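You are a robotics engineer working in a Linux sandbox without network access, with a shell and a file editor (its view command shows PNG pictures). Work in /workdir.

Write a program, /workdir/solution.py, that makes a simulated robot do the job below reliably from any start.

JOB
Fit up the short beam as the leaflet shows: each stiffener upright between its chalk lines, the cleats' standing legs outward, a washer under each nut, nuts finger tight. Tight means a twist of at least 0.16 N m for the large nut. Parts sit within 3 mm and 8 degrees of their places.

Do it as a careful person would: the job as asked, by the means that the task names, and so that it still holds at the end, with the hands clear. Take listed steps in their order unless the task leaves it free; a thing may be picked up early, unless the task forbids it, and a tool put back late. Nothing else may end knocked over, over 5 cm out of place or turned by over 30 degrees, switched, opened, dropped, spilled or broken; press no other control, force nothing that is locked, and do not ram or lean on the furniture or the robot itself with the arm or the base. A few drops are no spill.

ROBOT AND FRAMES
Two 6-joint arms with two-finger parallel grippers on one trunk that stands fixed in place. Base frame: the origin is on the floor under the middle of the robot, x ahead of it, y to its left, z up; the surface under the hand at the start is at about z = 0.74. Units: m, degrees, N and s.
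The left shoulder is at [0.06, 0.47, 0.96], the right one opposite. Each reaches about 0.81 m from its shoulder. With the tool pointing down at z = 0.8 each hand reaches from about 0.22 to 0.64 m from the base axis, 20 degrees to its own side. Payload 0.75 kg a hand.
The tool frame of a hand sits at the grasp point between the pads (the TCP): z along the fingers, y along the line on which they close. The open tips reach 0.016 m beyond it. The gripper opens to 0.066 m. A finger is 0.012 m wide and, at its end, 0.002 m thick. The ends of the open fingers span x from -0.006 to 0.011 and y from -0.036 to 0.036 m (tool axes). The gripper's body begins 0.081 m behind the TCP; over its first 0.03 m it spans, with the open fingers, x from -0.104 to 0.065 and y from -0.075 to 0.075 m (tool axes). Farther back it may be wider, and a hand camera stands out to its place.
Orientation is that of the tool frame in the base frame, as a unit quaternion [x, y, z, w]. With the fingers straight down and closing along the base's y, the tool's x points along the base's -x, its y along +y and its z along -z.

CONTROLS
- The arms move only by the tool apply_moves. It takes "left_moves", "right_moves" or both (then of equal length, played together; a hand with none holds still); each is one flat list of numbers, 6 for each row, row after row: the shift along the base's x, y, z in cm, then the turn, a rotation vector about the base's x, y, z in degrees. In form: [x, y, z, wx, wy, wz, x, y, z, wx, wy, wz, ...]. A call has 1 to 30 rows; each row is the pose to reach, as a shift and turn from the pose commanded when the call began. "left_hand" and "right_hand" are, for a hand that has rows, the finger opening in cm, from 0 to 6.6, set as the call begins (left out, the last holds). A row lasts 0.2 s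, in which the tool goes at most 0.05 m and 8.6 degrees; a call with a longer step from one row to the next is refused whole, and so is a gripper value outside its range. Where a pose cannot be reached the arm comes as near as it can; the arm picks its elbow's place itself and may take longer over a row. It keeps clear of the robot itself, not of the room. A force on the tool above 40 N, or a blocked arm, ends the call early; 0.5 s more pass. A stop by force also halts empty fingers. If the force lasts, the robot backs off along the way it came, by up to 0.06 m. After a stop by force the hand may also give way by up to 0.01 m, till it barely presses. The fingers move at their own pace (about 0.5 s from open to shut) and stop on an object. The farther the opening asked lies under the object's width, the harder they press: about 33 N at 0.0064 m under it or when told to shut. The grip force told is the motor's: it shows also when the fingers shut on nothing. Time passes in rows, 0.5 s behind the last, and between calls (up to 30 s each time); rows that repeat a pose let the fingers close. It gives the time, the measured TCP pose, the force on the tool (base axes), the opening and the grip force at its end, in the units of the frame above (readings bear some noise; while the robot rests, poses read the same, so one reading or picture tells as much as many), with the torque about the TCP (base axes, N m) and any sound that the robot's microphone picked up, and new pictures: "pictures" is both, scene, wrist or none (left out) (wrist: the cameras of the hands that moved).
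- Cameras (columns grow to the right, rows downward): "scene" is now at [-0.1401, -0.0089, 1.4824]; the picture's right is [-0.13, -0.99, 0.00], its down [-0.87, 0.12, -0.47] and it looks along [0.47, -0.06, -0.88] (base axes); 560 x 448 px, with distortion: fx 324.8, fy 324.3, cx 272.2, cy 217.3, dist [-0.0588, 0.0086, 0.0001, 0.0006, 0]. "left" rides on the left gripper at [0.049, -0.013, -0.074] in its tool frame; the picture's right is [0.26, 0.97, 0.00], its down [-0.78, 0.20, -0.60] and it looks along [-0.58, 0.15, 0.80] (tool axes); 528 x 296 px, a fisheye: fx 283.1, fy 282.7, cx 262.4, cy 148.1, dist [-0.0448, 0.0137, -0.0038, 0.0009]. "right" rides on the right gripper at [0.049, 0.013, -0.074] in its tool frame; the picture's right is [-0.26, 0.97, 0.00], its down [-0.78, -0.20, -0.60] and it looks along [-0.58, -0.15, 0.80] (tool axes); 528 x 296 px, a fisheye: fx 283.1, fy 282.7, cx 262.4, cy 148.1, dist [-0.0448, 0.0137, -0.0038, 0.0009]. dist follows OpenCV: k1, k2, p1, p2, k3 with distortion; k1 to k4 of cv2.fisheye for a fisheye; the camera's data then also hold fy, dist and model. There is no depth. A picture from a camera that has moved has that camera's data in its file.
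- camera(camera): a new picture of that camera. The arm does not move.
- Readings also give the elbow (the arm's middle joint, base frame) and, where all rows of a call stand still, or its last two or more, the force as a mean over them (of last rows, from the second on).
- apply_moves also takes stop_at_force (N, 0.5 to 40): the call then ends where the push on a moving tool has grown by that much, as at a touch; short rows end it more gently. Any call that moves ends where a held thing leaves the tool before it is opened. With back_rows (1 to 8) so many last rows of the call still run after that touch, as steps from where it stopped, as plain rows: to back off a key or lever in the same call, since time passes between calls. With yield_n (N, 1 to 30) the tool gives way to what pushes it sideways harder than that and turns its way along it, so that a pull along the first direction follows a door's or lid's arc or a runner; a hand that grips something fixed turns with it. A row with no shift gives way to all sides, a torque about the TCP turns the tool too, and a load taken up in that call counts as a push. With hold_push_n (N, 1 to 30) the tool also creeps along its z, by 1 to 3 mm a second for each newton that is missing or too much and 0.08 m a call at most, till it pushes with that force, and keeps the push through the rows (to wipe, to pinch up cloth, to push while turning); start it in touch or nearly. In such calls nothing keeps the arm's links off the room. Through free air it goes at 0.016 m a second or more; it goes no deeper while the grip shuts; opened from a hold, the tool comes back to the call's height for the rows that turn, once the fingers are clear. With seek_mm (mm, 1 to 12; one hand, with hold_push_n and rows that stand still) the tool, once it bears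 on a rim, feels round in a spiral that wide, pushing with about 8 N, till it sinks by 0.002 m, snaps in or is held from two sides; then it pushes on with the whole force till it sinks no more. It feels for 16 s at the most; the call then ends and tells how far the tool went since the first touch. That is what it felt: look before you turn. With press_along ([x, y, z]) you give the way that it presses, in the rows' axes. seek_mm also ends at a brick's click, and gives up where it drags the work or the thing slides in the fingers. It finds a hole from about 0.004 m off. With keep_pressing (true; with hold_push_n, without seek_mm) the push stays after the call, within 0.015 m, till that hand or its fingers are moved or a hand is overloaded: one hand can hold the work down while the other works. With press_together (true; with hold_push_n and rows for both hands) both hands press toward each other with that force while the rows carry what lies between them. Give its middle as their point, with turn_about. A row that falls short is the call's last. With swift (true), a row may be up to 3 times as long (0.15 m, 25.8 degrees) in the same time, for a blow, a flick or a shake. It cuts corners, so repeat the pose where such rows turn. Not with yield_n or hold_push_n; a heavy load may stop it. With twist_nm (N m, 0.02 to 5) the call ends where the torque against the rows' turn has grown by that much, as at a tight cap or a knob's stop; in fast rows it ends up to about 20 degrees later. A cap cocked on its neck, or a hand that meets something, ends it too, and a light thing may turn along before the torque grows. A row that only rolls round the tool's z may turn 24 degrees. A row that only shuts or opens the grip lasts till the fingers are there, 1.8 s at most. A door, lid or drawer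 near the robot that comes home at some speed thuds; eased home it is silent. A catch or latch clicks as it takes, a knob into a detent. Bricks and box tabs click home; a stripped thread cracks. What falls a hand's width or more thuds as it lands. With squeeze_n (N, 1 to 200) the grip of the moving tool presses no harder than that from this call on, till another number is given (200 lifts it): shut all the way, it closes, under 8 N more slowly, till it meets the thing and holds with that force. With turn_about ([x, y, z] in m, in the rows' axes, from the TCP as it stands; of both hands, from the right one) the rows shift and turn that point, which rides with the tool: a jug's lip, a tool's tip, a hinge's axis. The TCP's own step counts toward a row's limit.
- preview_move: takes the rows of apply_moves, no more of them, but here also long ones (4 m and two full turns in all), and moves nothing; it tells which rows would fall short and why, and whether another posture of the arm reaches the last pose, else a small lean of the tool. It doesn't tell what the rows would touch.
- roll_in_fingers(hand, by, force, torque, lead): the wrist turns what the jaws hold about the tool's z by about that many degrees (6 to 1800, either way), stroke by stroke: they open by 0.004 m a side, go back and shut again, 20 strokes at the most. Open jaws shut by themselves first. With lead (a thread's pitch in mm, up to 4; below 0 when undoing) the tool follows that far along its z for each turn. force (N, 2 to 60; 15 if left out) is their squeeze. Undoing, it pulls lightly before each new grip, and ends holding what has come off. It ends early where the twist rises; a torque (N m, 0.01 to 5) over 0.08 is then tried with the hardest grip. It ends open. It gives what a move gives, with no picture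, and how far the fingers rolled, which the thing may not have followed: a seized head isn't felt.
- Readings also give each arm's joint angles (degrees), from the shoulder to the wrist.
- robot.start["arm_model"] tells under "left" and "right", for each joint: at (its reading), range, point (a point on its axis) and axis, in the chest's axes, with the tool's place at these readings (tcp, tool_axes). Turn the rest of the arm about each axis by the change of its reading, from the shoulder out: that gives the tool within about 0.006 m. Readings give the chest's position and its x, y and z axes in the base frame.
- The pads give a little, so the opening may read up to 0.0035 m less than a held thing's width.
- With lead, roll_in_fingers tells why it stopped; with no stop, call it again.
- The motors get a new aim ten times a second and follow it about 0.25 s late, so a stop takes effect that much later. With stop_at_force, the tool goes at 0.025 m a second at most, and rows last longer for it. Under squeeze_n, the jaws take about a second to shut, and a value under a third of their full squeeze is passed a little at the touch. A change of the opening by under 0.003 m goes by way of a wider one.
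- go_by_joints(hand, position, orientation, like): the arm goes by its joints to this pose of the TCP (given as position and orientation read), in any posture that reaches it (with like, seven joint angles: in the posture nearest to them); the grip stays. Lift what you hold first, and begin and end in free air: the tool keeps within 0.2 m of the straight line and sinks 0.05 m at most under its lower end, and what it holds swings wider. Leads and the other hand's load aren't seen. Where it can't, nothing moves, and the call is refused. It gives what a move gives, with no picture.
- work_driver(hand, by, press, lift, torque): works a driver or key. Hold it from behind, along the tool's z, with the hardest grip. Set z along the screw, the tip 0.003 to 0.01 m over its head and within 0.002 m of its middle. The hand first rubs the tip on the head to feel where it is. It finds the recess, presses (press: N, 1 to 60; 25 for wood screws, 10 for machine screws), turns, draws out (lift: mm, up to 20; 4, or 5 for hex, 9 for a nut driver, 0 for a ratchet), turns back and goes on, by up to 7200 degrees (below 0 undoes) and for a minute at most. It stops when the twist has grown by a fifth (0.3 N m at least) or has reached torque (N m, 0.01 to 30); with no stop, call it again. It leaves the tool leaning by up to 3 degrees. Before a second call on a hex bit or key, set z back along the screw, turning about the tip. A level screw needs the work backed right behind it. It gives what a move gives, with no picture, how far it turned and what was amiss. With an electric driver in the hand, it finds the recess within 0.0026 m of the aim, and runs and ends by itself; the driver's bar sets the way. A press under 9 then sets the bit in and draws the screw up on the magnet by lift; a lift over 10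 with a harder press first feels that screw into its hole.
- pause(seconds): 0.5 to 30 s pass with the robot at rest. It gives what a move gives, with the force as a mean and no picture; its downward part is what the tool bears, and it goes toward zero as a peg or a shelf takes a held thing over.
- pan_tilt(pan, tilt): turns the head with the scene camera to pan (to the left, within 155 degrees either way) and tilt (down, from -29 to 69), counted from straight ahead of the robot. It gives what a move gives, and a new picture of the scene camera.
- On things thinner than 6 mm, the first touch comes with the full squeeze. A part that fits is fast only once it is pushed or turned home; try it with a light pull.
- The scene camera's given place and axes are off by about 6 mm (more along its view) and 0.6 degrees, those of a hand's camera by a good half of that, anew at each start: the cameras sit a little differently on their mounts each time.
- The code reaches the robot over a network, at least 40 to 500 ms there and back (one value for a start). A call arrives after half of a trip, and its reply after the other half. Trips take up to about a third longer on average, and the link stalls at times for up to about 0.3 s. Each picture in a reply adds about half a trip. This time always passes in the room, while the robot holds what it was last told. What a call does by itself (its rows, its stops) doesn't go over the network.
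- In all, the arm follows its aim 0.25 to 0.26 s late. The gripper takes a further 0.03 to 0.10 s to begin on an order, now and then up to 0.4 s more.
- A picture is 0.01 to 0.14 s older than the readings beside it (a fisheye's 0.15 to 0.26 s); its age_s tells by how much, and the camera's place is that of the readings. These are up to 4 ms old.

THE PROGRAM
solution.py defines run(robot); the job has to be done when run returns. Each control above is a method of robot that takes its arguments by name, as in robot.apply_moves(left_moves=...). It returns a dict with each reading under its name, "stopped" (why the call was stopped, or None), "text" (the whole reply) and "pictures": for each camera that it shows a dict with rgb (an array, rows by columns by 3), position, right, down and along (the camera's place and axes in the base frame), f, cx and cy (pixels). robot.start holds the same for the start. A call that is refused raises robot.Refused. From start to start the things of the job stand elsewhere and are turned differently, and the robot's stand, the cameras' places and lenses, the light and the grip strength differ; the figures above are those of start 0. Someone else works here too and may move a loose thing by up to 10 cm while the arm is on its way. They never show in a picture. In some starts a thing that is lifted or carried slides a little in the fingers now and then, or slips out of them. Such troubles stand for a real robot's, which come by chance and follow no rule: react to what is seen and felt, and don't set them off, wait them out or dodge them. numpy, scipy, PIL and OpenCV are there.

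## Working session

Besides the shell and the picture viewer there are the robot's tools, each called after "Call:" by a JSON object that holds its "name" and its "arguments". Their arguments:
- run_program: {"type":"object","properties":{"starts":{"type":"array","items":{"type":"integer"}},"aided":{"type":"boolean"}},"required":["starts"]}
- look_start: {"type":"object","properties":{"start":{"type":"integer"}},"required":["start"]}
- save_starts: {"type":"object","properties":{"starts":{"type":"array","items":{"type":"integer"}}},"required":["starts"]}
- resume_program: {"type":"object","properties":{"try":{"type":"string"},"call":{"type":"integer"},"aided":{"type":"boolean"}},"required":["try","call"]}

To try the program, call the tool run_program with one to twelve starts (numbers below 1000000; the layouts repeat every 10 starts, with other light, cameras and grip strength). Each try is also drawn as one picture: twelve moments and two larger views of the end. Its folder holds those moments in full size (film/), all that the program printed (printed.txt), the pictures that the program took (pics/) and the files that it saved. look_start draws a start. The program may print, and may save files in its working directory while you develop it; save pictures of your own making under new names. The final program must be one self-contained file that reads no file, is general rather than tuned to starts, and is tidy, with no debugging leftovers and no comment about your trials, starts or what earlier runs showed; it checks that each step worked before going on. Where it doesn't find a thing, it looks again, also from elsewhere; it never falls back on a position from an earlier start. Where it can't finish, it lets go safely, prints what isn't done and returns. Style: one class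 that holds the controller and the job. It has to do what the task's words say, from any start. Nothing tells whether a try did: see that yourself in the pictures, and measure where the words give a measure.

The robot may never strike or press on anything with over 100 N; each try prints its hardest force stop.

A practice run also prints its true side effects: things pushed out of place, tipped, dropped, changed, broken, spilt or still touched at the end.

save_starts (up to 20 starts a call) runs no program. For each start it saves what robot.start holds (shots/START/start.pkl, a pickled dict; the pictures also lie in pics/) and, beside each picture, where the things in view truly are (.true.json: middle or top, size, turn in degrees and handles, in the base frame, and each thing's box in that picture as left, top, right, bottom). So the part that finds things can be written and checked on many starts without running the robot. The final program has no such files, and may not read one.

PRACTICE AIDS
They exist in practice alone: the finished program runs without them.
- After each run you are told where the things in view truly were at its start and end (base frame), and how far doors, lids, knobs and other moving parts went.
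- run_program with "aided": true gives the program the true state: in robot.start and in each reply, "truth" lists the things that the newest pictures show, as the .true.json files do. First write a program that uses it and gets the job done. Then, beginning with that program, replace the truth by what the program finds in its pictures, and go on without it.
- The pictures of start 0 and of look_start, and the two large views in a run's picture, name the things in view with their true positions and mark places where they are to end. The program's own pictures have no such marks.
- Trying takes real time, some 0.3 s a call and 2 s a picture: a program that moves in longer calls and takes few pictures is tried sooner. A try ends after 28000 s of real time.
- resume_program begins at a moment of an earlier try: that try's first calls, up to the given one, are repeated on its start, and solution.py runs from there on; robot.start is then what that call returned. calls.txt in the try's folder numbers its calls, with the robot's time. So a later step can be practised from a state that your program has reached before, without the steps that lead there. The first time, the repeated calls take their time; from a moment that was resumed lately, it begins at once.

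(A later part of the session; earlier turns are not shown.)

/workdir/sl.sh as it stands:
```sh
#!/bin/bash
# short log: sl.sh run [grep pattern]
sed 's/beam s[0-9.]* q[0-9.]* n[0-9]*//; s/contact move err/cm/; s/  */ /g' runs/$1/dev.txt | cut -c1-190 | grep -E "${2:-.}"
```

```bash
cd /workdir && cat src/d_control.py src/h_nuts.py
```

```text
# ---------------------------------------------------------------- the controller and the job

PARKED = {hand: pointing((0.25, 0.47 * side, 1.02)) for hand, side in SIDE.items()}
SAFE_HEIGHT, PRESS, LIFT_TORQUE = 0.11, 0.006, 9.9
TIGHT, WRIST_FRICTION, SHORT_STROKE, FAIR_STROKE = 0.24, 0.03, 32 * DEG, 44 * DEG
VIEWS = [(-0.12, 0.17, 0.23, -25, 10, 0.066), (-0.07, 0.2, 0.18, -80, 0, 0.045), (-0.1, 0.12, 0.15, 20, 15, 0.066),
         (-0.12, 0.1, 0.18, -30, -15, 0.03), (-0.03, 0.15, 0.135, -45, 20, 0.066)]


def cheapest(options):
    return min(options, key=lambda option: option.cost, default=None)


class BeamFitter:
    """Finds the parts, moves the arms by what the hand cameras see, and fits up the beam."""

    def __init__(self, robot):
        self.robot, self.reply = robot, robot.start
        self.arms = {hand: SimpleNamespace(
            aim=read_pose(robot.start, hand), aim_known=False, opening=0.066, part=None, grip=None, hold=None,
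            load=0.0, strength=LIFT_TORQUE, trim=np.zeros((2, 6)), offsets=np.zeros(6), mount=np.eye(4),
            slack=np.zeros(6)) for hand in SIDE}
        self.beam, self.beam_guess, self.bench, self.sightings, self.things = None, None, None, [], []
        self.searched, self.inspected, self.dropped, self.refuted = False, False, None, []
        self.faults = RuntimeError, ValueError, cv2.error, robot.Refused
        self.errors, self.doubt = np.zeros(30), np.diag(self.error_priors() ** 2)

    # ------------------------------------------------------------ calibration

    @staticmethod
    def error_priors():
        """Likely sizes of the errors: the beam's pose, then each arm's joints and camera mount."""
        arm = np.r_[np.array([1.2, 1.0, 1.0, 2.5, 2.0, 3.0]) * DEG, [0.0025] * 3, [0.25 * DEG] * 3]
        return np.r_[0.008, 0.008, 0.003, 0.05 * DEG, 0.05 * DEG, 1 * DEG, arm, arm]

    @staticmethod
    def slots(hand):
        first = 6 if hand == "left" else 18
        return slice(first, first + 6), slice(first + 6, first + 12)

    def camera_pose(self, hand, q, told, slack=0.0):
        arm = self.arms[hand]
        return forward(hand, q + arm.offsets + slack) @ inverse(forward(hand, q)) @ told @ arm.mount

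    def predict(self, hand, q, told):
        """How the camera should see the beam (the fingers, if q is None), and the errors' effect on that."""
        joints, mount = self.slots(hand)
        arm, effect = self.arms[hand], np.zeros((6, 30))
        if q is None:
            view = inverse(MOUNT[hand] @ arm.mount)
        else:
            view = inverse(self.camera_pose(hand, q, told)) @ self.beam
            effect[:, :6] = np.eye(6)
            back = np.kron(np.eye(2), self.beam[:3, :3].T)
            effect[:, joints] = -back @ jacobian(hand, q + arm.offsets, self.beam[:3, 3])
        effect[:, mount] = -adjoint(inverse(view))
        return view, effect

    def calibrate(self):
        """Least squares over all sightings for the beam's pose, the joints' offsets and the camera mounts."""
        prior, before = np.diag(self.error_priors() ** -2.0), self.beam
        for _ in range(3):
            normal, pull = prior.copy(), -prior @ self.errors
            for hand, q, told, seen, info in self.sightings:
                view, effect = self.predict(hand, q, told)
                miss = untwist(inverse(view) @ seen)
                weighted = effect.T @ info / np.sqrt(1 + miss @ info @ miss / 20)
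                normal, pull = normal + weighted @ effect, pull + weighted @ miss
            self.doubt = np.linalg.inv(normal)
            self.errors = self.errors + self.doubt @ pull
            self.beam = self.beam_guess @ twist(self.errors[:6])
            for hand, arm in self.arms.items():
                joints, mount = self.slots(hand)
                arm.offsets, arm.mount = self.errors[joints], twist(self.errors[mount])
        for thing in self.things:
            thing.pose = self.beam @ inverse(before) @ thing.pose

    def record(self, hand, q, told, seen, info, play):
        """Keeps a sighting, trusted no further than the play (a spread) that the model leaves out."""
        info = 0.4 * info
        info = info - info @ play @ np.linalg.solve(np.eye(play.shape[1]) + play.T @ info @ play, play.T @ info)
        self.sightings.append((hand, q, told, seen, info))
        self.calibrate()

    def sight_fingers(self, hand, pic):
        view, effect = self.predict(hand, None, None)
        play = spread_of((0.0002, 0.0005, 0.0003), 0.1)
        spread = np.linalg.cholesky(effect @ self.doubt @ effect.T + play @ play.T)
        bare = SimpleNamespace(**{**vars(pic), "pose": np.eye(4), "free": np.ones_like(pic.free)})
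        fit = search(bare, finger_shape(round(self.arms[hand].opening, 4))[0], view, spread)
        if fit and fit.share > 0.75:
            self.record(hand, None, None, fit.pose, fit.info, play)
        return fit

    def sight_beam(self, hand, pic):
        """Finds the camera's true pose from the beam; a hand without a load learns from it for good."""
        arm, q = self.arms[hand], self.joints(hand)
        view, effect = self.predict(hand, q, pic.told)
        bend = np.array([0.04, 0.04, 0.05, 0.1, 0.1, 0.1]) * DEG * (1 + 5 * arm.load)
        play = effect[:, self.slots(hand)[0]] * bend
        spread = np.linalg.cholesky(effect @ self.doubt @ effect.T + play @ play.T)
        fit = search(pic, SHAPES["beam"], pic.pose @ view, spread, self.solids(fixed=False), tries=6)
        if not fit or fit.size < 25 or fit.share < 0.6:
            return None
        seen = inverse(pic.pose) @ fit.pose
        if not arm.load:
            self.record(hand, q, pic.told, seen, fit.info, play)
            view = self.predict(hand, q, pic.told)[0]
        weighted = play.T @ fit.info * 0.4
        arm.slack = bend * np.linalg.solve(np.eye(6) + weighted @ play, weighted @ untwist(inverse(view) @ seen))
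        pic.pose = self.camera_pose(hand, q, pic.told, arm.slack)
        return fit

    def hand_picture(self, hand):
        """The hand's newest picture with its true pose, the fingers masked out."""
        if hand not in self.reply.get("pictures", {}):
            self.reply = {**self.reply, **self.robot.camera(camera=hand)}
        arm, pic = self.arms[hand], picture(self.reply["pictures"][hand])
        pic.pose = self.camera_pose(hand, self.joints(hand), pic.told, arm.slack)
        for body in finger_shape(round(self.reply[hand + "_grip_width"], 3))[1]:
            cover(pic, carry(inverse(MOUNT[hand] @ arm.mount), body))
        return pic

    def learn_arm(self, hand):
        """Looks at the beam and the fingers from several postures."""
        side, seen = SIDE[hand], 0
        for x, y, z, heading, tilt, opening in VIEWS:
            goal = pointing(self.beam[:3, 3] + (x, side * y, z), side * heading * DEG, tilt * DEG)
            self.move(hand, from_polar(hand, to_polar(hand, goal), 0.58), opening=opening, look=True)
            self.sight_fingers(hand, self.hand_picture(hand))
            seen += bool(self.sight_beam(hand, self.hand_picture(hand)))
        return seen >= 3

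    # ------------------------------------------------------------ motion

    def joints(self, hand):
        return read_joints(self.reply, hand)

    def tool(self, hand):
        """Where the tool truly is."""
        arm = self.arms[hand]
        return forward(hand, self.joints(hand) + arm.offsets + arm.slack)

    def motor_angles(self, hand, tool):
        arm = self.arms[hand]
        return solve_joints(hand, tool) - arm.offsets - arm.slack

    def resting_aim(self, hand, q):
        """The aim at which the arm rests at these angles; after a stop the robot sets about the same."""
        return forward(hand, q - rest_band(hand, q, self.arms[hand].load).mean(0))

    def send(self, hand, aims, opening=None, look=False, swift=False, **options):
        """Plays the aims row by row. Returns why they were stopped, or None."""
        arm, rows, last = self.arms[hand], [], self.arms[hand].aim
        pace, options = (3, {**options, "swift": True}) if swift else (1, options)
        for aim in aims:
            rows += between(last, aim, 0.048 * pace, 8.3 * DEG * pace)
            last = aim
        while rows:
            count = next((i for i, row in enumerate(rows[:30]) if np.linalg.norm(gap(arm.aim, row)[3:]) > 2.7), 30)
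            part, rows = rows[:count], rows[count:]
            call = {hand + "_moves": [float(value) for row in part
                                      for value in gap(arm.aim, row) * np.repeat([100, 1 / DEG], 3)], **options}
            if opening is not None:
                call[hand + "_hand"], arm.opening, opening = round(100 * opening, 2), opening, None
            if look and not rows:
                call["pictures"] = "wrist"
            self.reply = self.robot.apply_moves(**call)
            arm.aim = part[-1]
            stop = self.reply["stopped"] or next((key for key in self.reply if "out of reach" in key), None)
            if stop:
                arm.aim, arm.aim_known = self.resting_aim(hand, self.joints(hand)), False
                return stop
        return None

    def overloaded(self, hand, q):
        """Whether the shoulder can only hold or lower its load here, but not raise it."""
        arm = self.arms[hand]
        return arm.load > 0 and shoulder_torque(hand, q, arm.load) > arm.strength

    def track_for(self, hand, poses):
        """Motor angles from here through the poses. An overloaded shoulder stays, and the tool leans instead."""
        track = [self.joints(hand)]
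        for pose in poses:
            q = self.motor_angles(hand, pose)
            if q[1] < track[-1][1] and self.overloaded(hand, track[-1]):
                q = with_shoulder_at(hand, q, track[-1][1], self.arms[hand].hold[:3, 3])
            track.append(q)
        return np.array(track)

    def follow(self, hand, poses, opening=None, wait=0, look=False, free=True, **options):
        """Leads the tool through these true poses, each joint's aim set ahead by its sag and friction.
        In free air it learns from where the arm ends up, and a stop is a fault; otherwise the stop is returned."""
        arm, start, track = self.arms[hand], self.joints(hand), self.track_for(hand, poses)
        low, high = rest_band(hand, start, arm.load) + arm.trim
        place = np.clip((start - solve_joints(hand, arm.aim) - low) / (high - low), 0.15, 0.85)
        aims, turned = [arm.aim] * wait, start.copy()
        for previous, q in zip(track, track[1:]):
            going = np.abs(q - turned) > (0.03 if free else 0.12) * DEG
            new_place = np.where(going, q < turned, place)
            if np.abs(new_place - place)[1:3].max() > 0.4:
                low, high = rest_band(hand, previous, arm.load) + arm.trim
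                aims.append(forward(hand, previous - low - new_place * (high - low)))
            place, turned = new_place, np.where(going, q, turned)
            low, high = rest_band(hand, q, arm.load) + arm.trim
            aims.append(forward(hand, q - low - place * (high - low)))
        stretched = track[-1][2] < -62 * DEG
        stop = self.send(hand, aims + aims[-1:] * (free * (1 + 5 * stretched) + look), opening, look, **options)
        if stop and "blocked" in stop and (torque := shoulder_torque(hand, self.joints(hand), arm.load)) > 9:
            arm.strength = min(arm.strength, torque - 0.2)
        if free and stop:
            raise RuntimeError(f"the {hand} arm's move ended early: {stop}")
        if free:
            miss = gap(forward(hand, track[-1]), forward(hand, self.joints(hand)))[:3]
            lever = jacobian(hand, track[-1])[:3, :3]
            share = np.linalg.solve(lever.T @ lever + 0.006 * np.eye(3), lever.T @ miss)
            for joint in np.flatnonzero(np.isin(place[:3], (0, 1)) & (np.linalg.norm(miss) < 0.008)):
                arm.trim[int(place[joint]), joint] += 0.35 * share[joint]
            arm.trim += np.outer([-0.5, 0.5], np.maximum(arm.trim[0] - arm.trim[1] - 0.6 * (high - low), 0))
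        return stop

    def move(self, hand, goal, stride=0.03, **options):
        return self.follow(hand, between(self.tool(hand), goal, stride), **options)

    def settle(self, hand, goal, within=0.0007, tries=4):
        """Creeps onto a pose in free air."""
        for _ in range(tries):
            miss = gap(*(forward(hand, q) for q in self.track_for(hand, [goal])))
            if np.linalg.norm(miss[:3] * (1, 1, 0.5)) < within and np.linalg.norm(miss[3:]) < 0.7 * DEG:
                return
            self.follow(hand, [goal])

    def relax(self, hand, opening):
        """Lets the arm bear only itself and press on nothing, then opens the fingers."""
        arm = self.arms[hand]
        arm.load = 0.0
        self.send(hand, [self.resting_aim(hand, self.joints(hand))])
        self.send(hand, [arm.aim], opening)

    def jump(self, hand, goal):
        """Goes to a pose by the joints, after which the arm's aim is known exactly."""
        arm, aim = self.arms[hand], self.resting_aim(hand, self.motor_angles(hand, goal))
        self.reply = self.robot.go_by_joints(hand=hand, position=aim[:3, 3].tolist(),
                                             orientation=Rotation.from_matrix(aim[:3, :3]).as_quat().tolist(),
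                                             like=list(self.reply[hand + "_joint angles"]))
        arm.aim_known = not self.reply["stopped"]
        arm.aim = aim if arm.aim_known else self.resting_aim(hand, self.joints(hand))

    def bulk(self, hand):
        """The shapes that go with the hand, and their poses in the tool frame."""
        arm = self.arms[hand]
        if arm.part:
            return [(hand_shape(hand, arm.grip.width), np.eye(4)), (SHAPES[arm.part.kind], arm.hold)]
        return [(hand_shape(hand, round(arm.opening, 3)), np.eye(4))]

    def aloft(self, hand, tool):
        """The pose raised, if need be, till the hand and its load are above all that lies on the bench."""
        lowest = min(carry(tool @ pose, thing.points)[:, 2].min() for thing, pose in self.bulk(hand))
        return shifted(tool, max(self.beam[2, 3] + SAFE_HEIGHT - lowest, 0) * UP)

    def travel(self, hand, goal, **options):
        """Rises, swings round the shoulder clear of the leaflet, and comes down on the goal."""
        arm, start = self.arms[hand], self.tool(hand)
        first, last = (to_polar(hand, self.aloft(hand, pose)) for pose in (start, goal))
        way = last - first
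        count = int(max(np.linalg.norm(way[:3] * (1, max(first[0], last[0]), 1)) / 0.035,
                        np.hypot(way[1] + way[3], way[4]) / (7.5 * DEG))) + 2
        tall = [PLATFORM] + [body for thing in self.things if thing.kind == "leaflet"
                             for body in placed(SHAPES["leaflet"], thing.pose)]
        swings = []
        for pull, lift in ((0, 0), (0.04, 0), (0, 0.04), (0.08, 0.03), (0.14, 0.06)):
            swing = [from_polar(hand, first + way * share + np.sin(np.pi * share) * np.array([-pull, 0, lift, 0, 0, 0]))
                     for share in np.linspace(0, 1, count + 1)]
            swing = [from_polar(hand, to_polar(hand, self.aloft(hand, pose))) for pose in swing]
            room = min(clearance(thing, tool @ pose, tall) for tool in swing[1:-1] for thing, pose in self.bulk(hand))
            swings.append((room, swing))
            if room > 0.01:
                break
        swing = max(swings, key=lambda option: option[0])[1]
        poses = between(start, swing[0], 0.03)
        if not arm.aim_known:
            self.follow(hand, poses, free=False)
            self.jump(hand, self.tool(hand))
            poses = []
        self.follow(hand, poses + swing + between(swing[-1], goal, 0.03), **options)

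    def hop(self, hand, goal, **options):
        """Takes a load low and straight to a goal that is near and freely reached, else travels there."""
        start, solids = self.tool(hand), self.solids()
        raised = shifted(start, 0.025 * UP)
        poses = between(raised, goal, 0.015)
        free = (self.strain(hand, tool) < 1 and clearance(thing, tool @ pose, solids) > 0.006
                for tool in poses for thing, pose in self.bulk(hand))
        if apart(start, goal) < 0.12 and all(free):
            return self.follow(hand, between(start, raised, 0.01) + poses, **options)
        return self.travel(hand, goal, **options)

    def park(self, hand):
        if np.linalg.norm(self.tool(hand)[:3, 3] - PARKED[hand][:3, 3]) > 0.03:
            self.travel(hand, PARKED[hand])

    # ------------------------------------------------------------ nuts

    def best_strokes(self, nut):
        """The grip that turns a seated nut furthest in a stroke. Where room is short it holds the nut higher, opens
        less and rolls at the ends, for the jaws turn a nut back that has not come half way to its next flat."""
        point, solids, options = self.seat_of(nut)[:3, 3], self.solids(nut), []
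        for opening, higher in ((0.036, 0), (0.032, 0), (0.033, 0.0015), (0.032, 0.003)):
            for grip in sorted(grips_for("nut"), key=lambda grip: grip.cost):
                if options and grip.cost / 4 + 0.25 > cheapest(options).cost:
                    break
                grip.pose = shifted(grip.pose, higher * UP)
                if not (turns := self.sweep(grip, point, opening, solids, 0.008, 0.002 - 0.001 * (opening < 0.035))):
                    continue
                way = SimpleNamespace(grip=grip, opening=opening, turns=turns, low=turns[0], high=turns[1])
                for _ in range(16):
                    free = [way.high - way.low < FAIR_STROKE and self.room(grip.hand, opening, tool, solids) > 0.0003
                            for tool in (on_nut(way, point, way.low - DEG), on_nut(way, point, way.high + DEG))]
                    way.low, way.high = way.low - free[0] * DEG, way.high + free[1] * DEG
                span = way.high - way.low + 0.01
                way.rolled = max(turns[0] - way.low, way.high - turns[1])
                way.step = (20 if span > 2 and grip.cost < 0.1 else 7.5) * DEG
                way.cost = (1 / min(span, 4.2) + 20 * max(SHORT_STROKE - span, 0) + 4 * max(FAIR_STROKE - span, 0)
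                            + 3 * way.rolled + grip.cost / 4 + 150 * higher)
                options.append(way)
            if options and cheapest(options).cost < 1.2:
                break
        return cheapest(options)

    def sight_nut(self, pic, nut, share=0.6):
        """Measures the nut's height and turn on its stud. Returns whether it is there."""
        seat = self.seat_of(nut)
        for doubt in (0.0012, 0.005):
            fits = [search(pic, SHAPES["nut"], level((*seat[:2, 3], nut.pose[2, 3]), yaw_of(nut.pose) + turn * DEG),
                           spread_of((0.0004, 0.0004, doubt), (0.7, 0.7, 5)), self.solids(nut), tries=2)
                    for turn in (0, 15, -15, 30)]
            fit = max(filter(None, fits), key=lambda fit: fit.value, default=None)
            if fit and fit.share > share and apart(fit.pose, seat) < 0.0015 and fit.pose[2, 3] > seat[2, 3] - 0.0015:
                nut.pose = level(fit.pose[:3, 3], yaw_of(fit.pose))
                return True
        return False

    def find_nut(self, hand, nut):
        """Like sight_nut, but with a second look from further back; a nut that has gone is a fault."""
        if not self.sight_nut(self.look(hand), nut):
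            here = self.tool(hand)
            self.move(hand, self.view_of(hand, here, 0.03), 0.012, look=True)
            if not self.sight_nut(self.look(hand), nut):
                self.lose(nut, nut.pose[:3, 3])
                raise RuntimeError("a nut is not on its stud")
            self.move(hand, here, 0.008)

    def twist_felt(self, hand):
        """The torque with which a nut holds against the hand, from the wrist's last joint."""
        along = read_pose(self.reply, hand)[:3, 2]
        return (np.dot(self.reply[hand + "_moment"], -along) - WRIST_FRICTION) / -along[2]

    def stroke(self, nut, way, start, end, step, press=0.0):
        """Turns the gripped nut clockwise, following its thread. Returns whether it met a hard stop."""
        hand, top = way.grip.hand, nut.pose[:3, 3] - press * UP
        poses = [on_nut(way, top - PITCH * (start - turn) / (2 * np.pi) * UP, turn)
                 for turn in np.linspace(start, end, int(np.ceil((start - end) / step)) + 1)[1:]]
        before = yaw_of(self.tool(hand) @ inverse(way.grip.pose))
        limit = {} if way.rolled else {"twist_nm": TIGHT + 0.1}
        stop = self.follow(hand, poses, free=False, swift=step > 8 * DEG, **limit)
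        turned = (before - yaw_of(self.tool(hand) @ inverse(way.grip.pose)) + 0.3) % (2 * np.pi) - 0.3
        nut.pose = screwed(nut.pose, turned)
        return bool(stop and "torque" in stop), start - turned if stop else end

    def tighten(self, nut, way, start, lag):
        """Turns the gripped nut in small steps till it holds hard; a rolled grip feels no twist and takes one step."""
        if way.rolled or lag > 20 * DEG:
            end = max(start - np.clip(36 * DEG - lag, 6 * DEG, 15 * DEG), way.low)
            return self.stroke(nut, way, start, end, 7.5 * DEG)
        hard, turn, felt = False, start, 0.0
        while turn > way.low + DEG and not hard:
            end = max(turn - np.clip((TIGHT + 0.05 - felt) / 0.033, 3, 8) * DEG, way.low)
            stopped, turn = self.stroke(nut, way, turn, end, 4 * DEG)
            felt = self.twist_felt(way.grip.hand)
            hard = stopped or felt > TIGHT
        return hard, turn

    def start_nut(self, hand, index, grip):
        """Turns the nut that was just set on a stud as far as the hand can, pressing, and lets it go."""
        arm, facts = self.arms[hand], KINDS["nut"]
        nut, now = arm.part, yaw_of(self.tool(hand) @ inverse(grip.pose))
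        nut.seat, nut.stray = index, False
        nut.pose = level(self.seat_of(nut)[:3, 3] + (facts.entry - facts.probe) * UP, now)
        low, high = self.sweep(grip, nut.pose[:3, 3], facts.release, self.solids(nut), 0.006) or (now, now)
        low, arm.part = now - (now - low + 0.2) % (2 * np.pi) + 0.2, None
        if low < now - DEG:
            way = SimpleNamespace(grip=grip, turns=(low, now), rolled=0)
            self.stroke(nut, way, now, max(low, now - 5.5), 7.5 * DEG, PRESS)
        self.relax(hand, facts.release)

    def turn_back(self, nut, way, now, snug, look=False):
        """Opens and turns to the next stroke's start: on the nut's flats if they leave room, else as far as it goes.
        Gives that turn, and how far the nut lags behind it."""
        flats = way.high + 2 * DEG - (way.high + 2 * DEG - yaw_of(nut.pose)) % (60 * DEG)
        start = flats if flats > way.low + (3 if snug else 50) * DEG else way.high
        if look or abs(start - now) > 4 * DEG or self.arms[way.grip.hand].opening < 0.01:
            turns = np.linspace(now, start, int(abs(start - now) / way.step) + 2)
            self.follow(way.grip.hand, [on_nut(way, nut.pose[:3, 3], turn) for turn in turns], way.opening, wait=2,
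                        look=look, swift=way.step > 8 * DEG)
        return start, (flats - start) % (60 * DEG)

    def close_on(self, nut, way, turn):
        """Grips a nut on its stud. A finger that has ridden onto it is lifted off and brought down anew."""
        hand, goal = way.grip.hand, on_nut(way, nut.pose[:3, 3], turn)
        for _ in range(3):
            self.settle(hand, goal, 0.0012, 2)
            if np.linalg.norm(gap(self.tool(hand), goal)[:3]) < 0.0035:
                if self.shut(way.grip):
                    return
                self.relax(hand, way.opening)
            self.move(hand, shifted(goal, 0.014 * UP), 0.008)
            self.settle(hand, shifted(goal, 0.012 * UP))
            self.move(hand, goal, 0.004)
        raise RuntimeError("the fingers missed a nut")

    def run_down(self, nut):
        """Runs a nut down its stud, stroke by stroke, till it holds against the hand without giving way."""
        facts, way = KINDS["nut"], self.best_strokes(nut)
        if not way:
            raise RuntimeError("no hand can turn a nut")
        hand, now, seen = way.grip.hand, way.turns[1], None
        self.use(hand)
        self.travel(hand, shifted(on_nut(way, nut.pose[:3, 3], now), 0.015 * UP), opening=way.opening)
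        lowest, unseen, idle, firm, snug, hard, effort = np.inf, np.inf, 0.0, 0, False, False, 0.0
        while idle < 4 * np.pi:
            if unseen > 2 or snug or hard:
                now, _ = self.turn_back(nut, way, now, snug, look=True)
                self.find_nut(hand, nut)
                height = nut.pose[2, 3] - self.seat_of(nut)[2, 3]
                if snug and -2 * DEG < wrap(seen - yaw_of(nut.pose), 60 * DEG) < 4 * DEG and height < 0.0015:
                    firm += 2 * hard or 10 * DEG < effort < 50 * DEG
                else:
                    firm = 0
                if firm > 1:
                    nut.tight = True
                    return self.move(hand, self.view_of(hand, self.tool(hand), 0.025), 0.012)
                if height < lowest - 0.0004:
                    lowest, idle = height, 0.0
                seen, unseen = yaw_of(nut.pose), 0.0
            height = nut.pose[2, 3] - self.seat_of(nut)[2, 3]
            snug = not unseen and height < 0.0008 + 0.0003 * (snug or hard) + 0.00005 * idle
            start, lag = self.turn_back(nut, way, now, snug)
            self.close_on(nut, way, start)
            nut.pose = screwed(nut.pose, wrap(lag, 60 * DEG))
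            press = PRESS * (height > facts.entry - facts.probe - 0.002)
            if snug:
                hard, now = self.tighten(nut, way, start, lag)
            else:
                end = max(way.low, start - max(height - 0.0003, 0.0001) / PITCH * 2 * np.pi)
                hard, now = self.stroke(nut, way, start, end, 7.5 * DEG if press else way.step, press)
            if hard or press or snug:
                self.relax(hand, way.opening)
            if not self.arms[hand].aim_known:
                self.jump(hand, on_nut(way, nut.pose[:3, 3], now))
            effort, low = lag + start - now, nut.pose[2, 3] - self.seat_of(nut)[2, 3] < 0.001
            unseen, idle = np.inf if low else unseen + effort, idle + max(start - now, 0.3)
        raise RuntimeError("a nut does not run down tight")
```

```bash
cd /workdir && ls runs | tail -15; ./sl.sh 030_start62 | tail -70 | cut -c1-220 | head -60
```

```text
027_start604
028_start609
029_start603
030_start60
030_start61
030_start62
030_start63
030_start64
030_start65
030_start66
030_start67
030_start68
030_start69
030_start76
030_start77
34/90s cm [ 0.8 -2. 3.2] F [-0.4, -3.4, 9.9] [ 3.5 42.7 45.7] y-0
35/92s cm [ 1. -2.1 5.2] F [0.0, -2.2, 9.0] [ 3.7 42.6 45.7] y-0
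36/93s cm [0. 0.2 0.1] F [-3.1, 4.1, -3.5] [ 2.2 45.2 47.6] y0
37/94s cm [ 1.3 -0.2 3.5] F [-2.3, 0.6, 0.3] [ 3.6 44.5 46. ] y0
38/95s cm [ 1.4 -0.6 5. ] F [-1.3, 2.3, 5.3] [ 3.9 44.3 45.5] y0
41/99s seated True [-0.1 44.3 44.2] y0 lean0.0 true [0.496, 0.044] z0.795 y0 t0
41/99s PLAN stiffener [-145.2 -343. -9. ] y89 -> 1 seat right c1.3 t20 h89>0 0s
43/110s see True s0.90 q0.64 n123 [-145.9 -342.2 -9. ] y90 moved [-0.7 0.7 0. ] true [0.35, -0.345] z0.743 y-90 t0
44/112s see True s0.96 q0.75 n126 [-146.3 -343. -8.4] y90 moved [-0.3 -0.8 0.6] true [0.35, -0.345] z0.743 y-90 t0
49/119s grasp w 0.0079 25.7 off [ 0. 0.5 -0. ]
50/125s held [ 0.1 -0. -1. ] [0.1 0.5 0.1] at [ -2. -44.9 102.1] y18 lean0.5 true [0.491, -0.046] z0.854 y-162 t0
51/126s held [-0.2 0. -0.1] [-0. -0.3 -0. ] at [ -0.5 -44.6 88.9] y18 lean0.3 true [0.493, -0.046] z0.84 y-162 t0
55/132s cm [ 0.1 0.2 -0.3] F [1.8, 0.8, -1.8] [ 0. -44.9 68.7] y18
56/134s cm [0.5 0.1 0.3] F [-0.1, 1.6, -2.1] [ 0.5 -45. 47.8] y18
57/135s cm [0.5 0.4 3.5] F [-0.5, -0.3, 3.0] [ 0.6 -44.5 44. ] y18
59/139s cm [0.8 0.6 1.5] F [-4.6, -6.7, -1.8] [ 2.3 -44.4 44. ] y0
62/143s seated True [ 0. -44.5 44.1] y0 lean0.0 true [0.495, -0.045] z0.795 y-180 t0
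62/143s PLAN cleat [ 8.1 373.8 -12. ] y-32 -> 0 seat left c0.9 t-10 h-121>1 0s
64/154s see True s0.90 q0.79 n178 [ 1.7 369.6 -13.5] y-33 moved [-6.4 -4.3 -1.5] true [0.498, 0.371] z0.74 y-33 t0
65/156s see True s0.81 q0.66 n183 [ 1.4 369.7 -13.5] y-33 moved [-0.3 0.2 -0. ] beam nofit true [0.498, 0.371] z0.74 y-33 t0
65/156s PLAN cleat [ 1.4 369.7 -13.5] y-33 -> 0 seat left c0.7 t-10 h-123>1 0s
66/160s see True s0.82 q0.66 n182 [ 1.4 369.4 -13.6] y-33 moved [ 0.1 -0.3 -0.1] beam nofit true [0.498, 0.371] z0.74 y-33 t0
69/164s grasp w 0.0057 26.3 off [-0.4 -0.7 -0.1]
70/171s held [ 5.1 -0.4 -4.5] [0.5 0.5 0.2] at [ -4.7 161.9 105. ] y90 lean0.5 true [0.493, 0.162] z0.852 y90 t1
71/173s held [ 0.1 -0. -0. ] [ 0. -0.1 0. ] at [ 0.7 163.2 72.8] y90 lean0.4 true [0.498, 0.163] z0.819 y90 t2
73/176s cm [-0.5 -0.4 0.1] F [-2.9, 0.6, -3.6] [ -0.9 162.2 58.5] y90
74/177s cm [-0.4 -0.5 0.4] F [-1.6, -0.3, -2.3] [ -0.6 162. 47.9] y90
75/178s cm [-0.2 -0.6 4. ] F [-5.2, 3.2, 5.8] [ -0.4 161.8 46.6] y90
76/180s cm [-0.1 -0.6 6. ] F [-3.3, 2.0, 9.3] [ -0.3 161.8 46.6] y90
79/184s seated True [ 1.3 162.2 42.8] y89 lean0.0 true [0.496, 0.162] z0.795 y89 t0
79/184s PLAN cleat [ 37.2 -322. -12. ] y140 -> 1 seat right c0.6 t-10 h-130>1 0s
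81/194s see True s0.94 q0.84 n152 [ 39.1 -322.9 -12.3] y140 moved [ 1.9 -0.9 -0.3] true [0.535, -0.323] z0.74 y140 t0
82/197s see True s0.89 q0.67 n164 [ 38.8 -322.8 -12.2] y140 moved [-0.3 0.1 0.2] true [0.535, -0.323] z0.74 y140 t0
85/201s grasp w 0.0057 25.6 off [ 0.3 -0.3 0.1]
87/208s held [0.5 0.3 0.9] [-0.2 -0.1 0. ] beam nofit at [ -0.5 -163.6 96.9] y-90 lean0.0 true [0.495, -0.163] z0.849 y-90 t1
88/210s held [0. 0. 0.1] [-0.1 0.1 -0. ] beam nofit at [ -0.3 -162.1 75.3] y-90 lean0.1 true [0.496, -0.162] z0.828 y-90 t1
93/217s cm [ 4. -0.6 4.2] F [5.4, -0.7, 6.1] [ 4.2 -163.1 62.6] y-90
95/222s cm [-0.9 -0.3 -3.2] F [-5.4, -2.6, -6.1] [ 4.1 -160.5 70.2] y-90
96/223s held [ 0.4 0. -0.5] [-0.1 0.6 -0. ] beam nofit at [ 0. -164.6 72.9] y-90 lean2.0 true [0.497, -0.164] z0.824 y-90 t2
99/227s cm [1.1 0.5 3.1] F [-0.9, 1.4, -4.0] [ 0.3 -162.2 61.3] y-90
100/228s cm [ 0.3 -0.2 0.7] F [1.2, 0.9, -3.4] [ 0.1 -162.9 48.1] y-90
101/229s cm [-0.5 -0.6 0.3] F [-2.2, -1.6, -2.1] [ -0.5 -163. 42.8] y-90
104/233s seated True [ 0.6 -162.8 42.5] y-90 lean0.0 true [0.496, -0.163] z0.795 y-90 t0
104/233s PLAN washer [-174.6 131.1 4. ] y-90 -> 0 seat left c0.4 t0 h-69>4 0s
106/244s see True s0.88 q0.67 n60 [-175.7 132. 4.1] y-90 moved [-1.1 0.9 0.1] true [0.32, 0.132] z0.756 y-90 t0
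107/245s see True s0.76 q0.62 n76 [-176. 132.4 4.3] y-90 moved [-0.4 0.4 0.2] true [0.32, 0.132] z0.756 y-90 t0
110/249s grasp w 0.0257 26.0 off [ 0.6 -0.5 0.1]
111/254s held [ 2.1 -0.1 -4.7] [ 0.1 -0.6 -0. ] at [ 25.6 148.4 96.4] y3 lean0.8 true [0.523, 0.149] z0.843 y-20 t0
112/256s held [-0.1 -0. 0.3] [0.3 0.2 0. ] at [ 28.1 147.2 73. ] y3 lean0.6 true [0.525, 0.148] z0.82 y-20 t1
116/262s cm [-1. -1.3 4.4] F [-2.3, 1.4, 10.8] [ 27. 148.6 63.8] y3
117/263s cm [-0.2 0.4 -1.4] F [1.3, -1.6, -3.1] [ 26.8 149.1 70.3] y3
118/264s held [-0.2 -0. 0.2] [ 0. 0.2 -0. ] at [ 27.2 149.7 74.2] y4 lean0.4 true [0.524, 0.15] z0.822 y-19 t1
121/268s cm [ 1.8 -0.7 10.1] F [-1.7, 2.7, 13.5] [ 29.9 149.3 69.5] y3
122/270s cm [-0.1 -0.3 -0.8] F [-0.8, 0.0, -2.4] [ 29.8 148.9 76.6] y3
123/271s held [ 0.6 0. -2. ] [0. 6.8 0. ] at [ 29.2 150.3 76.5] y4 L7 lean6.8 true [0.527, 0.151] z0.821 y-19 t7
PRINT Trouble: the washer has slid too far in the fingers
123/271s PUTASIDE left
PRINT Trouble: there is no room to put the washer down
123/271s PUTASIDE left
PRINT Trouble: there is no room to put the washer down
```

```bash
cd /workdir && cat tail.py | head -150; cat x4.py; cat resumes.py
```

```text
# ======== development tail
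import pickle, time, traceback, os, sys
np.set_printoptions(precision=1,suppress=True,linewidth=250)
NAMES={'stiffener plate':'stiffener','end cleat':'cleat','thick washer':'washer','large nut':'nut'}
class Rec:
    def __init__(s,robot):
        s._r=robot; s.start=robot.start; s.Refused=robot.Refused; s._f=open('log.pkl','wb'); s.n=0; s.truth=[]; s._put('start',{},robot.start)
    def _put(s,name,kw,r):
        r=dict(r); s.truth=r.get('truth') or s.truth; s.time=r.get('time_s',getattr(s,'time',0))
        r['pictures']={k:{**{a:b for a,b in p.items() if a!='rgb'},'png':cv2.imencode('.png',p['rgb'][:,:,::-1])[1].tobytes()} for k,p in r.get('pictures',{}).items()}
        pickle.dump((name,kw,r),s._f); s._f.flush()
    def __getattr__(s,name):
        def f(**kw):
            r=getattr(s._r,name)(**kw); s.n+=1; s._put(name,kw,r)
            snd=[l for l in r['text'].split('\n') if 'sound' in l or 'heard' in l]
            if r.get('stopped') or snd: LOG(f"   !{s.n}",(r.get('stopped') or '')[:110],*snd)
            return r
        return f
_lf=[]
def LOG(*a):
    if not _lf: _lf.append(open('dev.txt','w'))
    print(*a,file=_lf[0],flush=True)
def show(pic,items,name=None,s=1.5):
    im=cv2.resize(np.clip(pic.rgb[:,:,::-1]*(0.75+0.25*pic.free[...,None]),0,255).astype(np.uint8),None,fx=s,fy=s,interpolation=cv2.INTER_CUBIC).copy()
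    for k,(thing,pose,*b) in enumerate(items):
        e=seen_edges(pic,thing,pose,b[0] if b else ())
        if len(e):
            for p in pixels_of(pic,carry(pose,e[:,:3])): cv2.circle(im,tuple(np.rint(((p+0.5)*s-0.5)*16).astype(int).tolist()),12,[(0,255,0),(255,0,255),(0,255,255),(255,255,0)][k%4],-1,cv2.LINE_AA,4)
    if name: cv2.imwrite(name,im)
    return im
class Dev(BeamFitter):
    def __init__(s,robot): super().__init__(Rec(robot)); os.makedirs('ov',exist_ok=True); s.lastfit=None
    def tag(s): return f"{s.robot.n}/{s.robot.time:.0f}s"
    def rel(s,pose): p=inverse(s.beam)@pose; return f"{p[:3,3]*1000} y{yaw_of(p)/DEG:.0f}"+f" L{lean_of(p)/DEG:.0f}"*bool(lean_of(p)>0.1)
    def true(s,kind,pose):
        t=[t for t in s.robot.truth if NAMES.get(t['name'])==kind.split()[-1]]
        if not t: return ''
        t=min(t,key=lambda t:np.linalg.norm(t['centre'][:2]-pose[:2,3])); return f"true {t['centre'][:2]} z{t['foot_top_z'][0]} y{t['yaw']:.0f} t{t['tilt']}"
    def state(s):
        with open('states.pkl','ab') as f: pickle.dump((s.robot.n,{k:v for k,v in vars(s).items() if k not in('robot','reply','lastfit','faults','bf','prepare')}),f)
    def keep(s,pic,what,items,**more):
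        show(pic,items,f"ov/{s.robot.n:04d}_{what}.jpg")
        with open('looks.pkl','ab') as f: pickle.dump(dict(n=s.robot.n,what=what,pose=pic.pose,free=np.packbits(pic.free),beam=s.beam,things=s.things,**more),f)
    def convincing(s,pic,kind,fit): s.lastfit=fit; return super().convincing(pic,kind,fit)
    def convincing_stray(s,pic,kind,fit):
        r=super().convincing_stray(pic,kind,fit)
        if r or not s.lastfit: s.lastfit=fit
        return r
    def fs(s,f): return f"s{f.share:.2f} q{f.quality:.2f} n{f.size:.0f}" if f else 'nofit'
    def sight_beam(s,hand,pic): s.bf=super().sight_beam(hand,pic); return s.bf
    def learn_arm(s,h): r=super().learn_arm(h); LOG(s.tag(),'arm',h,r,s.beam[:3,3]*1000,s.arms[h].offsets/DEG,s.arms[h].mount[:3,3]*1000); return r
    def survey(s): super().survey(); LOG(s.tag(),'survey',' '.join(f"{t.kind[:2]}{np.rint(t.pose[:2,3]*1000).astype(int)}" for t in s.things if t.seat is None))
    def notice(s,pic,kind):
        n=len(s.things); super().notice(pic,kind); s.keep(pic,'notice_'+kind,[(SHAPES[t.kind],t.pose) for t in s.all_of(kind)])
        if pic.fisheye: LOG(s.tag(),'notice',kind,[(t.kind,s.rel(t.pose)) for t in s.things[n:]])
    def scout(s,kind):
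        s.scouts=getattr(s,'scouts',0)
        super().scout(kind)
        if s.missing(kind):
            s.scouts+=1
            if s.scouts>=1: LOG('ABORT not found'); raise SystemExit
    def peer_at(s,*a,**k):
        if time.process_time()>1100: LOG('ABORT cpu'); raise SystemExit
        return super().peer_at(*a,**k)
    def advance(s,kind): s.state(); return super().advance(kind)
    def next_leg(s,kind):
        t=time.process_time(); r=super().next_leg(kind)
        if r: p,i,l=r; LOG(s.tag(),'PLAN',kind,s.rel(p.pose),'->',i,l.manner,l.take.grip.hand,f"c{l.cost:.1f} t{to_polar(l.take.grip.hand,l.take.tool)[4]/DEG:.0f} h{heading_of(l.take.tool)/DEG:.0f}>{heading_of(l.put)/DEG:.0f} {time.process_time()-t:.0f}s")
        return r
    def look(s,h):
        a=s.arms[h]; b=a.hold; pic=super().look(h)
        if a.part:
            d=untwist(a.hold@inverse(b)); tool=s.tool(h)
            LOG(s.tag(),' held',(a.hold[:3,3]-b[:3,3])*1000,d[3:]/DEG,'same' if a.hold is b else '','beam',s.fs(s.bf),'at',s.rel(tool@a.hold),f"lean{lean_of(tool@a.hold)/DEG:.1f}",s.true(a.part.kind,tool))
            s.keep(pic,'held',[(SHAPES[a.part.kind],tool@a.hold),(SHAPES['beam'],s.beam,s.solids(fixed=False)+placed(SHAPES[a.part.kind],tool@a.hold))],hold=b,hand=h,kind=a.part.kind,tool=tool)
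        return pic
    def sight_part(s,pic,part,*a):
        b=part.pose; s.lastfit=None; r=super().sight_part(pic,part,*a)
        LOG(s.tag(),' see',r,s.fs(s.lastfit),s.rel(part.pose),'moved',(part.pose-b)[:3,3]*1000,'beam',s.fs(s.bf),s.true(part.kind,part.pose))
        s.keep(pic,'see',[(SHAPES[part.kind],s.lastfit.pose if s.lastfit else part.pose,s.solids(part))],guess=b,kind=part.kind); return r
    def grasp(s,part,grip):
        h=grip.hand
        try: super().grasp(part,grip)
        finally: LOG(s.tag(),' grasp w',s.reply[h+'_grip_width'],s.reply[h+'_finger_force'],'off',s.arms[h].part and untwist(s.arms[h].hold@grip.pose)[[0,2,4]]*(1000,1000,57))
    def move(s,h,goal,*a,**k):
        r=super().move(h,goal,*a,**k)
        if k.get('free')==False: LOG(s.tag(),'  contact move err',gap(goal,s.tool(h))[:3]*1000,'F',s.reply[h+'_force'],s.arms[h].part and s.rel(s.tool(h)@s.arms[h].hold))
        return r
    def is_seated(s,pic,part,seat,*a,**k):
        r=super().is_seated(pic,part,seat,*a,**k); LOG(s.tag(),' seated',r,s.rel(part.pose),f"lean{lean_of(part.pose)/DEG:.1f}",'beam',s.fs(s.bf),s.true(part.kind,part.pose))
        s.keep(pic,'seated',[(SHAPES[part.kind],part.pose,s.solids(part)),(SHAPES['beam'],s.beam,s.solids(fixed=False))],kind=part.kind); return r
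    def confirm(s,part):
        t=time.process_time(); b=s.rel(part.pose); super().confirm(part)
        LOG(s.tag(),' CONFIRM',part.kind,b,'->',part.confirmed,s.rel(part.pose),s.true(part.kind,part.pose),f"{time.process_time()-t:.0f}s")
    def identify(s,pics,part):
        r=super().identify(pics,part)
        for i,p in enumerate(pics): s.keep(p,f'id{i}',[(SHAPES[part.kind],part.pose,s.solids(part))],kind=part.kind)
        return r
    def way_to_shove(s,part,grips):
        w=super().way_to_shove(part,grips); LOG(s.tag(),'SHOVE',part.kind,s.rel(part.pose),w and (w.shift*1000,w.grip.hand,to_polar(w.grip.hand,w.tool)[4]/DEG)); return w
    def hand_over(s,giver,m): LOG(s.tag(),'HANDOVER',giver); return super().hand_over(giver,m)
    def put_aside(s,h): LOG(s.tag(),'PUTASIDE',h); return super().put_aside(h)
    def upgrade(s):
        for t in s.things: vars(t).setdefault('stray',False); vars(t).setdefault('confirmed',False); vars(t).setdefault('allowance',0.0)
        vars(s).setdefault('refuted',[])
        for a in s.arms.values(): vars(a).setdefault('grip',None)
    def best_strokes(s,nut):
        t=time.process_time(); w=super().best_strokes(nut); LOG(s.tag(),' strokes',w and f"{w.grip.hand} t{to_polar(w.grip.hand,w.grip.pose)[4]/DEG:.0f} {(np.array([w.low,*w.turns,w.high])+heading_of(w.grip.pose))/DEG} op{w.opening} {time.process_time()-t:.0f}s"); return w
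    def sight_nut(s,pic,nut,*a):
        b=nut.pose; r=super().sight_nut(pic,nut,*a); LOG(s.tag(),f"  nut {r} z{(nut.pose-s.seat_of(nut))[2,3]*1000:.1f} d{(nut.pose-b)[:3,3]*1000} {wrap(yaw_of(nut.pose)-yaw_of(b),60*DEG)/DEG:.0f}",s.true('nut',nut.pose).split(']')[-1],'|',' '.join(getattr(s,'sk',[]))); s.sk=[]
        s.keep(pic,'nut',[(SHAPES['nut'],nut.pose,s.solids(nut))],guess=b); return r
    def stroke(s,nut,way,start,end,step,press=0.0):
        h=way.grip.hand; y=s.true('nut',nut.pose).split()[-2:-1]; r=super().stroke(nut,way,start,end,step,press); y2=s.true('nut',nut.pose).split()[-2:-1]
        d=f"{(float(y[0][1:])-float(y2[0][1:])+20)%360-20:.0f}" if y and y2 else ''
        s.sk=getattr(s,'sk',[])+[f"{(start-end)/DEG:.0f}>{d}:{s.twist_felt(h)*100:.0f}"+'!'*r[0]+f"w{s.reply[h+'_grip_width']*1000:.0f}"]; return r
    def tighten(s,*a): s.sk=getattr(s,'sk',[])+['T']; return super().tighten(*a)
def print(*a,**k):
    import builtins
    builtins.print(*a,**k)
    if 'file' not in k: LOG('PRINT',*a,*([traceback.format_exc()] if sys.exc_info()[0] not in (None,RuntimeError) else []))
def run(robot):
    s=Dev(robot)
    try: s.do_job()
    except Exception: LOG(traceback.format_exc()); raise
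    finally: LOG(s.tag(),'END',{k:s.undone(k) for k in STEPS})

class Full(Dev):
    def stand_up(s,part):
        LOG(s.tag(),'STANDUP',part.kind,rest_of(part.kind,part.pose),s.rel(part.pose),s.true(part.kind,part.pose)); return super().stand_up(part)
def run(robot):
    s=Full(robot)
    try: s.do_job()
    except SystemExit: pass
    except Exception: LOG(traceback.format_exc()); raise
    finally: LOG(s.tag(),'END',{k:s.undone(k) for k in STEPS},f"cpu {time.process_time():.0f}")
"""resumes.py run:call:kind:undone ...: builds solution.py to go on from several states (by start number), till so many of a kind are undone."""
import sys,pickle,base64,zlib,os
from main import *
S={}
for a in sys.argv[1:]:
    run,n,kind,k=a.split(':'); f=open(f'runs/{run}/states.pkl','rb')
    while True:
        m,s=pickle.load(f)
        if m==int(n): break
    S[int(run.split('start')[1])]=(int(n),s,kind,int(k))
open('extra.py','w').write(f'''
STATE={base64.b64encode(zlib.compress(pickle.dumps(S)))!r}
class Res(Dev):
    def advance(s,kind):
        if s.undone(s.goal[0])<=s.goal[1]: LOG('GOAL'); raise SystemExit
        return super().advance(kind)
    def stand_up(s,part):
        LOG(s.tag(),'STANDUP',part.kind,rest_of(part.kind,part.pose),s.rel(part.pose),s.true(part.kind,part.pose)); return super().stand_up(part)
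def run(robot):
    import base64,zlib,re
    n,state,*goal=pickle.loads(zlib.decompress(base64.b64decode(STATE)))[int(re.search(r'start(\\d+)',os.getcwd()).group(1))]
    s=Res(robot); vars(s).update({{k:v for k,v in state.items() if k not in('drops','rng','last')}}); s.robot.n=n; s.goal=goal; s.upgrade()
    s.bench=hull(np.minimum(s.bench.corners,(FARTHEST,9,9)))
    s.prepare=lambda: None
    try: s.do_job()
    except SystemExit: pass
    except Exception: LOG(traceback.format_exc()); raise
    finally: LOG(s.tag(),'END',{{k:s.undone(k) for k in STEPS}})
''')
os.system('./mk.sh extra.py')
```

```bash
cd /workdir && ./sl.sh 030_start69 | grep -n -B14 -A12 "nut has slid" | cut -c1-200; echo ======; ./sl.sh 030_start69 | grep -n -B12 -A8 "washer is not on" | cut -c1-200
```

```text
143-311/736s nut True z8.8 d[-0. 0. 0.1] 0 z0.814 y75 t0 | 299>301:1w23
144-317/750s nut True z7.2 d[0. 0. 0.] 0 z0.812 y135 t0 | 300>301:-5w23
145-324/765s nut True z5.4 d[-0.1 0.1 -0.1] -0 z0.811 y-166 t0 | 301>301:-2w23
146-331/781s nut True z3.8 d[-0.1 0. -0. ] 1 z0.809 y-104 t0 | 299>300:-1w23
147-337/796s nut True z2.2 d[ 0.1 -0.1 0.2] 0 z0.807 y-45 t0 | 301>301:-1w23
148-343/810s nut True z0.4 d[-0.2 0.1 -0.2] 1 z0.806 y15 t0 | 300>302:-0w23
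149-357/828s nut True z0.1 d[-0. -0.1 0.1] 0 z0.805 y-42 t0 | T 8>8:1w23 8>7:1w23 8>8:1w23 8>9:2w23 8>8:4w23 8>7:13w23 5>4:19w23 3>3:24w23 3>3:36w23
150- !360 stopped in row 2 (left hand): the torque grew by the amount asked; the commanded pose is now the measured one
151-364/838s nut True z0.2 d[-0. -0. 0.] 1 z0.805 y-44 t0 | T 8>2:-17!w23
152-365/840s PLAN nut [-122.3 -216.4 -12. ] y10 -> 2 seat right c0.1 t0 h40>-169 0s
153-367/851s see True s0.87 q0.67 n59 [-121.5 -218. -11.7] y7 moved [ 0.9 -1.6 0.3] true [0.374, -0.167] z0.74 y6 t0
154-368/852s see True s0.86 q0.71 n77 [-122.2 -217.8 -11.2] y5 moved [-0.7 0.1 0.5] true [0.374, -0.167] z0.74 y6 t0
155-371/857s grasp w 0.0229 33.1 off [0.6 0.2 0.3]
156-373/866s held [-0.7 -0.3 0.5] [ 0.6 5.4 -0. ] at [ 26.1 -151.7 90.5] y101 lean5.0 true [0.521, -0.103] z0.841 y161 t4
157:PRINT Trouble: the nut has slid too far in the fingers
158-373/866s PUTASIDE right
159-374/872s held [-0. -0.1 -0.3] [ 0.2 0.3 -0. ] beam nofit at [ 18.4 -251.1 12.4] y0 lean0.3 true [0.515, -0.202] z0.763 y60 t2
160-376/876s cm [1.5 0.9 3. ] F [-5.0, -2.7, 4.3] [ 20.1 -247. -10.7] y-0
161-379/880s see True s0.89 q0.70 n73 [ 20.9 -248.7 -11.4] y0 moved [ 0.7 -1.7 0.3] beam nofit true [0.517, -0.198] z0.74 y60 t0
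162-379/880s PLAN nut [ 20.9 -248.7 -11.4] y0 -> 2 seat right c0.1 t0 h90>-169 0s
163-380/884s see True s0.93 q0.66 n76 [ 20.6 -249.2 -10.9] y1 moved [-0.3 -0.5 0.5] beam nofit true [0.517, -0.198] z0.74 y60 t0
164-383/889s grasp w 0.0231 32.9 off [0.2 0.1 0.1]
165-384/895s held [-2.4 -0.3 0. ] [0.6 1.8 0. ] at [ 26. -150. 91.2] y101 lean1.8 true [0.522, -0.101] z0.842 y160 t1
166-385/898s held [-0.2 -0.3 0.2] [ 0.7 -0.1 0. ] at [ 27. -148. 74.6] y101 lean1.5 true [0.523, -0.099] z0.826 y160 t0
167-387/902s cm [-0.7 1.3 4.4] F [0.9, 1.7, 14.4] [ 27.4 -148.6 65.7] y101
168-392/915s strokes right t0 [-124.3 -124.3 23.7 23.7] op0.036 0s
169-394/924s nut True z10.2 d[-0.3 -0.2 0. ] 0 z0.816 y-154 t0 | 315>313:-0w23
======
70-119/281s PLAN washer [-174.3 133.2 4. ] y-90 -> 0 seat left c0.5 t-0 h-70>-0 2s
71-121/293s see True s0.95 q0.72 n65 [-175.4 132.2 3.9] y-90 moved [-1.2 -1. -0.1] true [0.32, 0.182] z0.756 y-90 t0
72-122/295s see True s0.92 q0.72 n78 [-175.3 131.9 3.3] y-90 moved [ 0.1 -0.4 -0.6] true [0.32, 0.182] z0.756 y-90 t0
73-127/302s grasp w 0.0267 33.0 off [-1.2 -0.7 -0.2]
74-128/308s held [ 1.1 -0.1 -0.3] [-0. -0.2 0. ] at [ 28. 148.9 93.6] y0 lean0.3 true [0.524, 0.199] z0.845 y-21 t1
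75-129/310s held [-0. -0. 0.1] [0. 0.2 0. ] at [ 28.6 150.6 75. ] y0 lean0.1 true [0.525, 0.201] z0.827 y-21 t0
76-132/314s cm [-1.1 0.7 0.2] F [0.1, -1.2, 1.5] [ 26.9 150.7 59.6] y0
77-135/319s seated False [ 26.9 150.7 59.6] y0 lean0.0 true [0.522, 0.2] z0.801 y-25 t0
78-136/322s see False nofit [ 26.9 150.7 59.6] y0 moved [0. 0. 0.] true [0.522, 0.2] z0.801 y-25 t0
79-137/326s see False nofit [ 26.9 150.7 59.6] y0 moved [0. 0. 0.] true [0.522, 0.2] z0.801 y-25 t0
80-137/326s notice washer []
81-137/326s CONFIRM washer [ 26.9 150.7 59.6] y0 -> False [ 26.9 150.7 59.6] y0 true [0.522, 0.2] z0.801 y-25 t0 9s
82:PRINT Trouble: the washer is not on its seat
83-138/338s seated True [ 28.2 150.2 49.3] y0 lean0.0 true [0.522, 0.2] z0.801 y-25 t0
84-138/338s notice washer []
85-138/338s PLAN washer [-174.3 187.2 4. ] y-90 -> 1 seat left c0.7 t-0 h-30>-0 2s
86-139/344s see True s0.87 q0.68 n64 [-175.3 186.2 3.9] y-90 moved [-1. -1. -0.1] true [0.32, 0.236] z0.756 y-90 t0
87-140/346s see True s0.93 q0.69 n79 [-174.6 186.5 3.2] y-90 moved [ 0.8 0.3 -0.7] beam nofit true [0.32, 0.236] z0.756 y-90 t0
88-144/352s grasp w 0.0271 33.2 off [ 0.1 -0.5 0.1]
89-145/356s held [-0.4 -0.2 -0.3] [-0.1 0.2 -0. ] at [-28. 150.9 93.3] y0 lean0.1 true [0.469, 0.201] z0.845 y-69 t1
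90-146/358s held [ 0.1 -0.1 -0.3] [-0. 0.1 0. ] at [-28.4 150.3 75. ] y-0 lean0.1 true [0.468, 0.201] z0.827 y-70 t1
```

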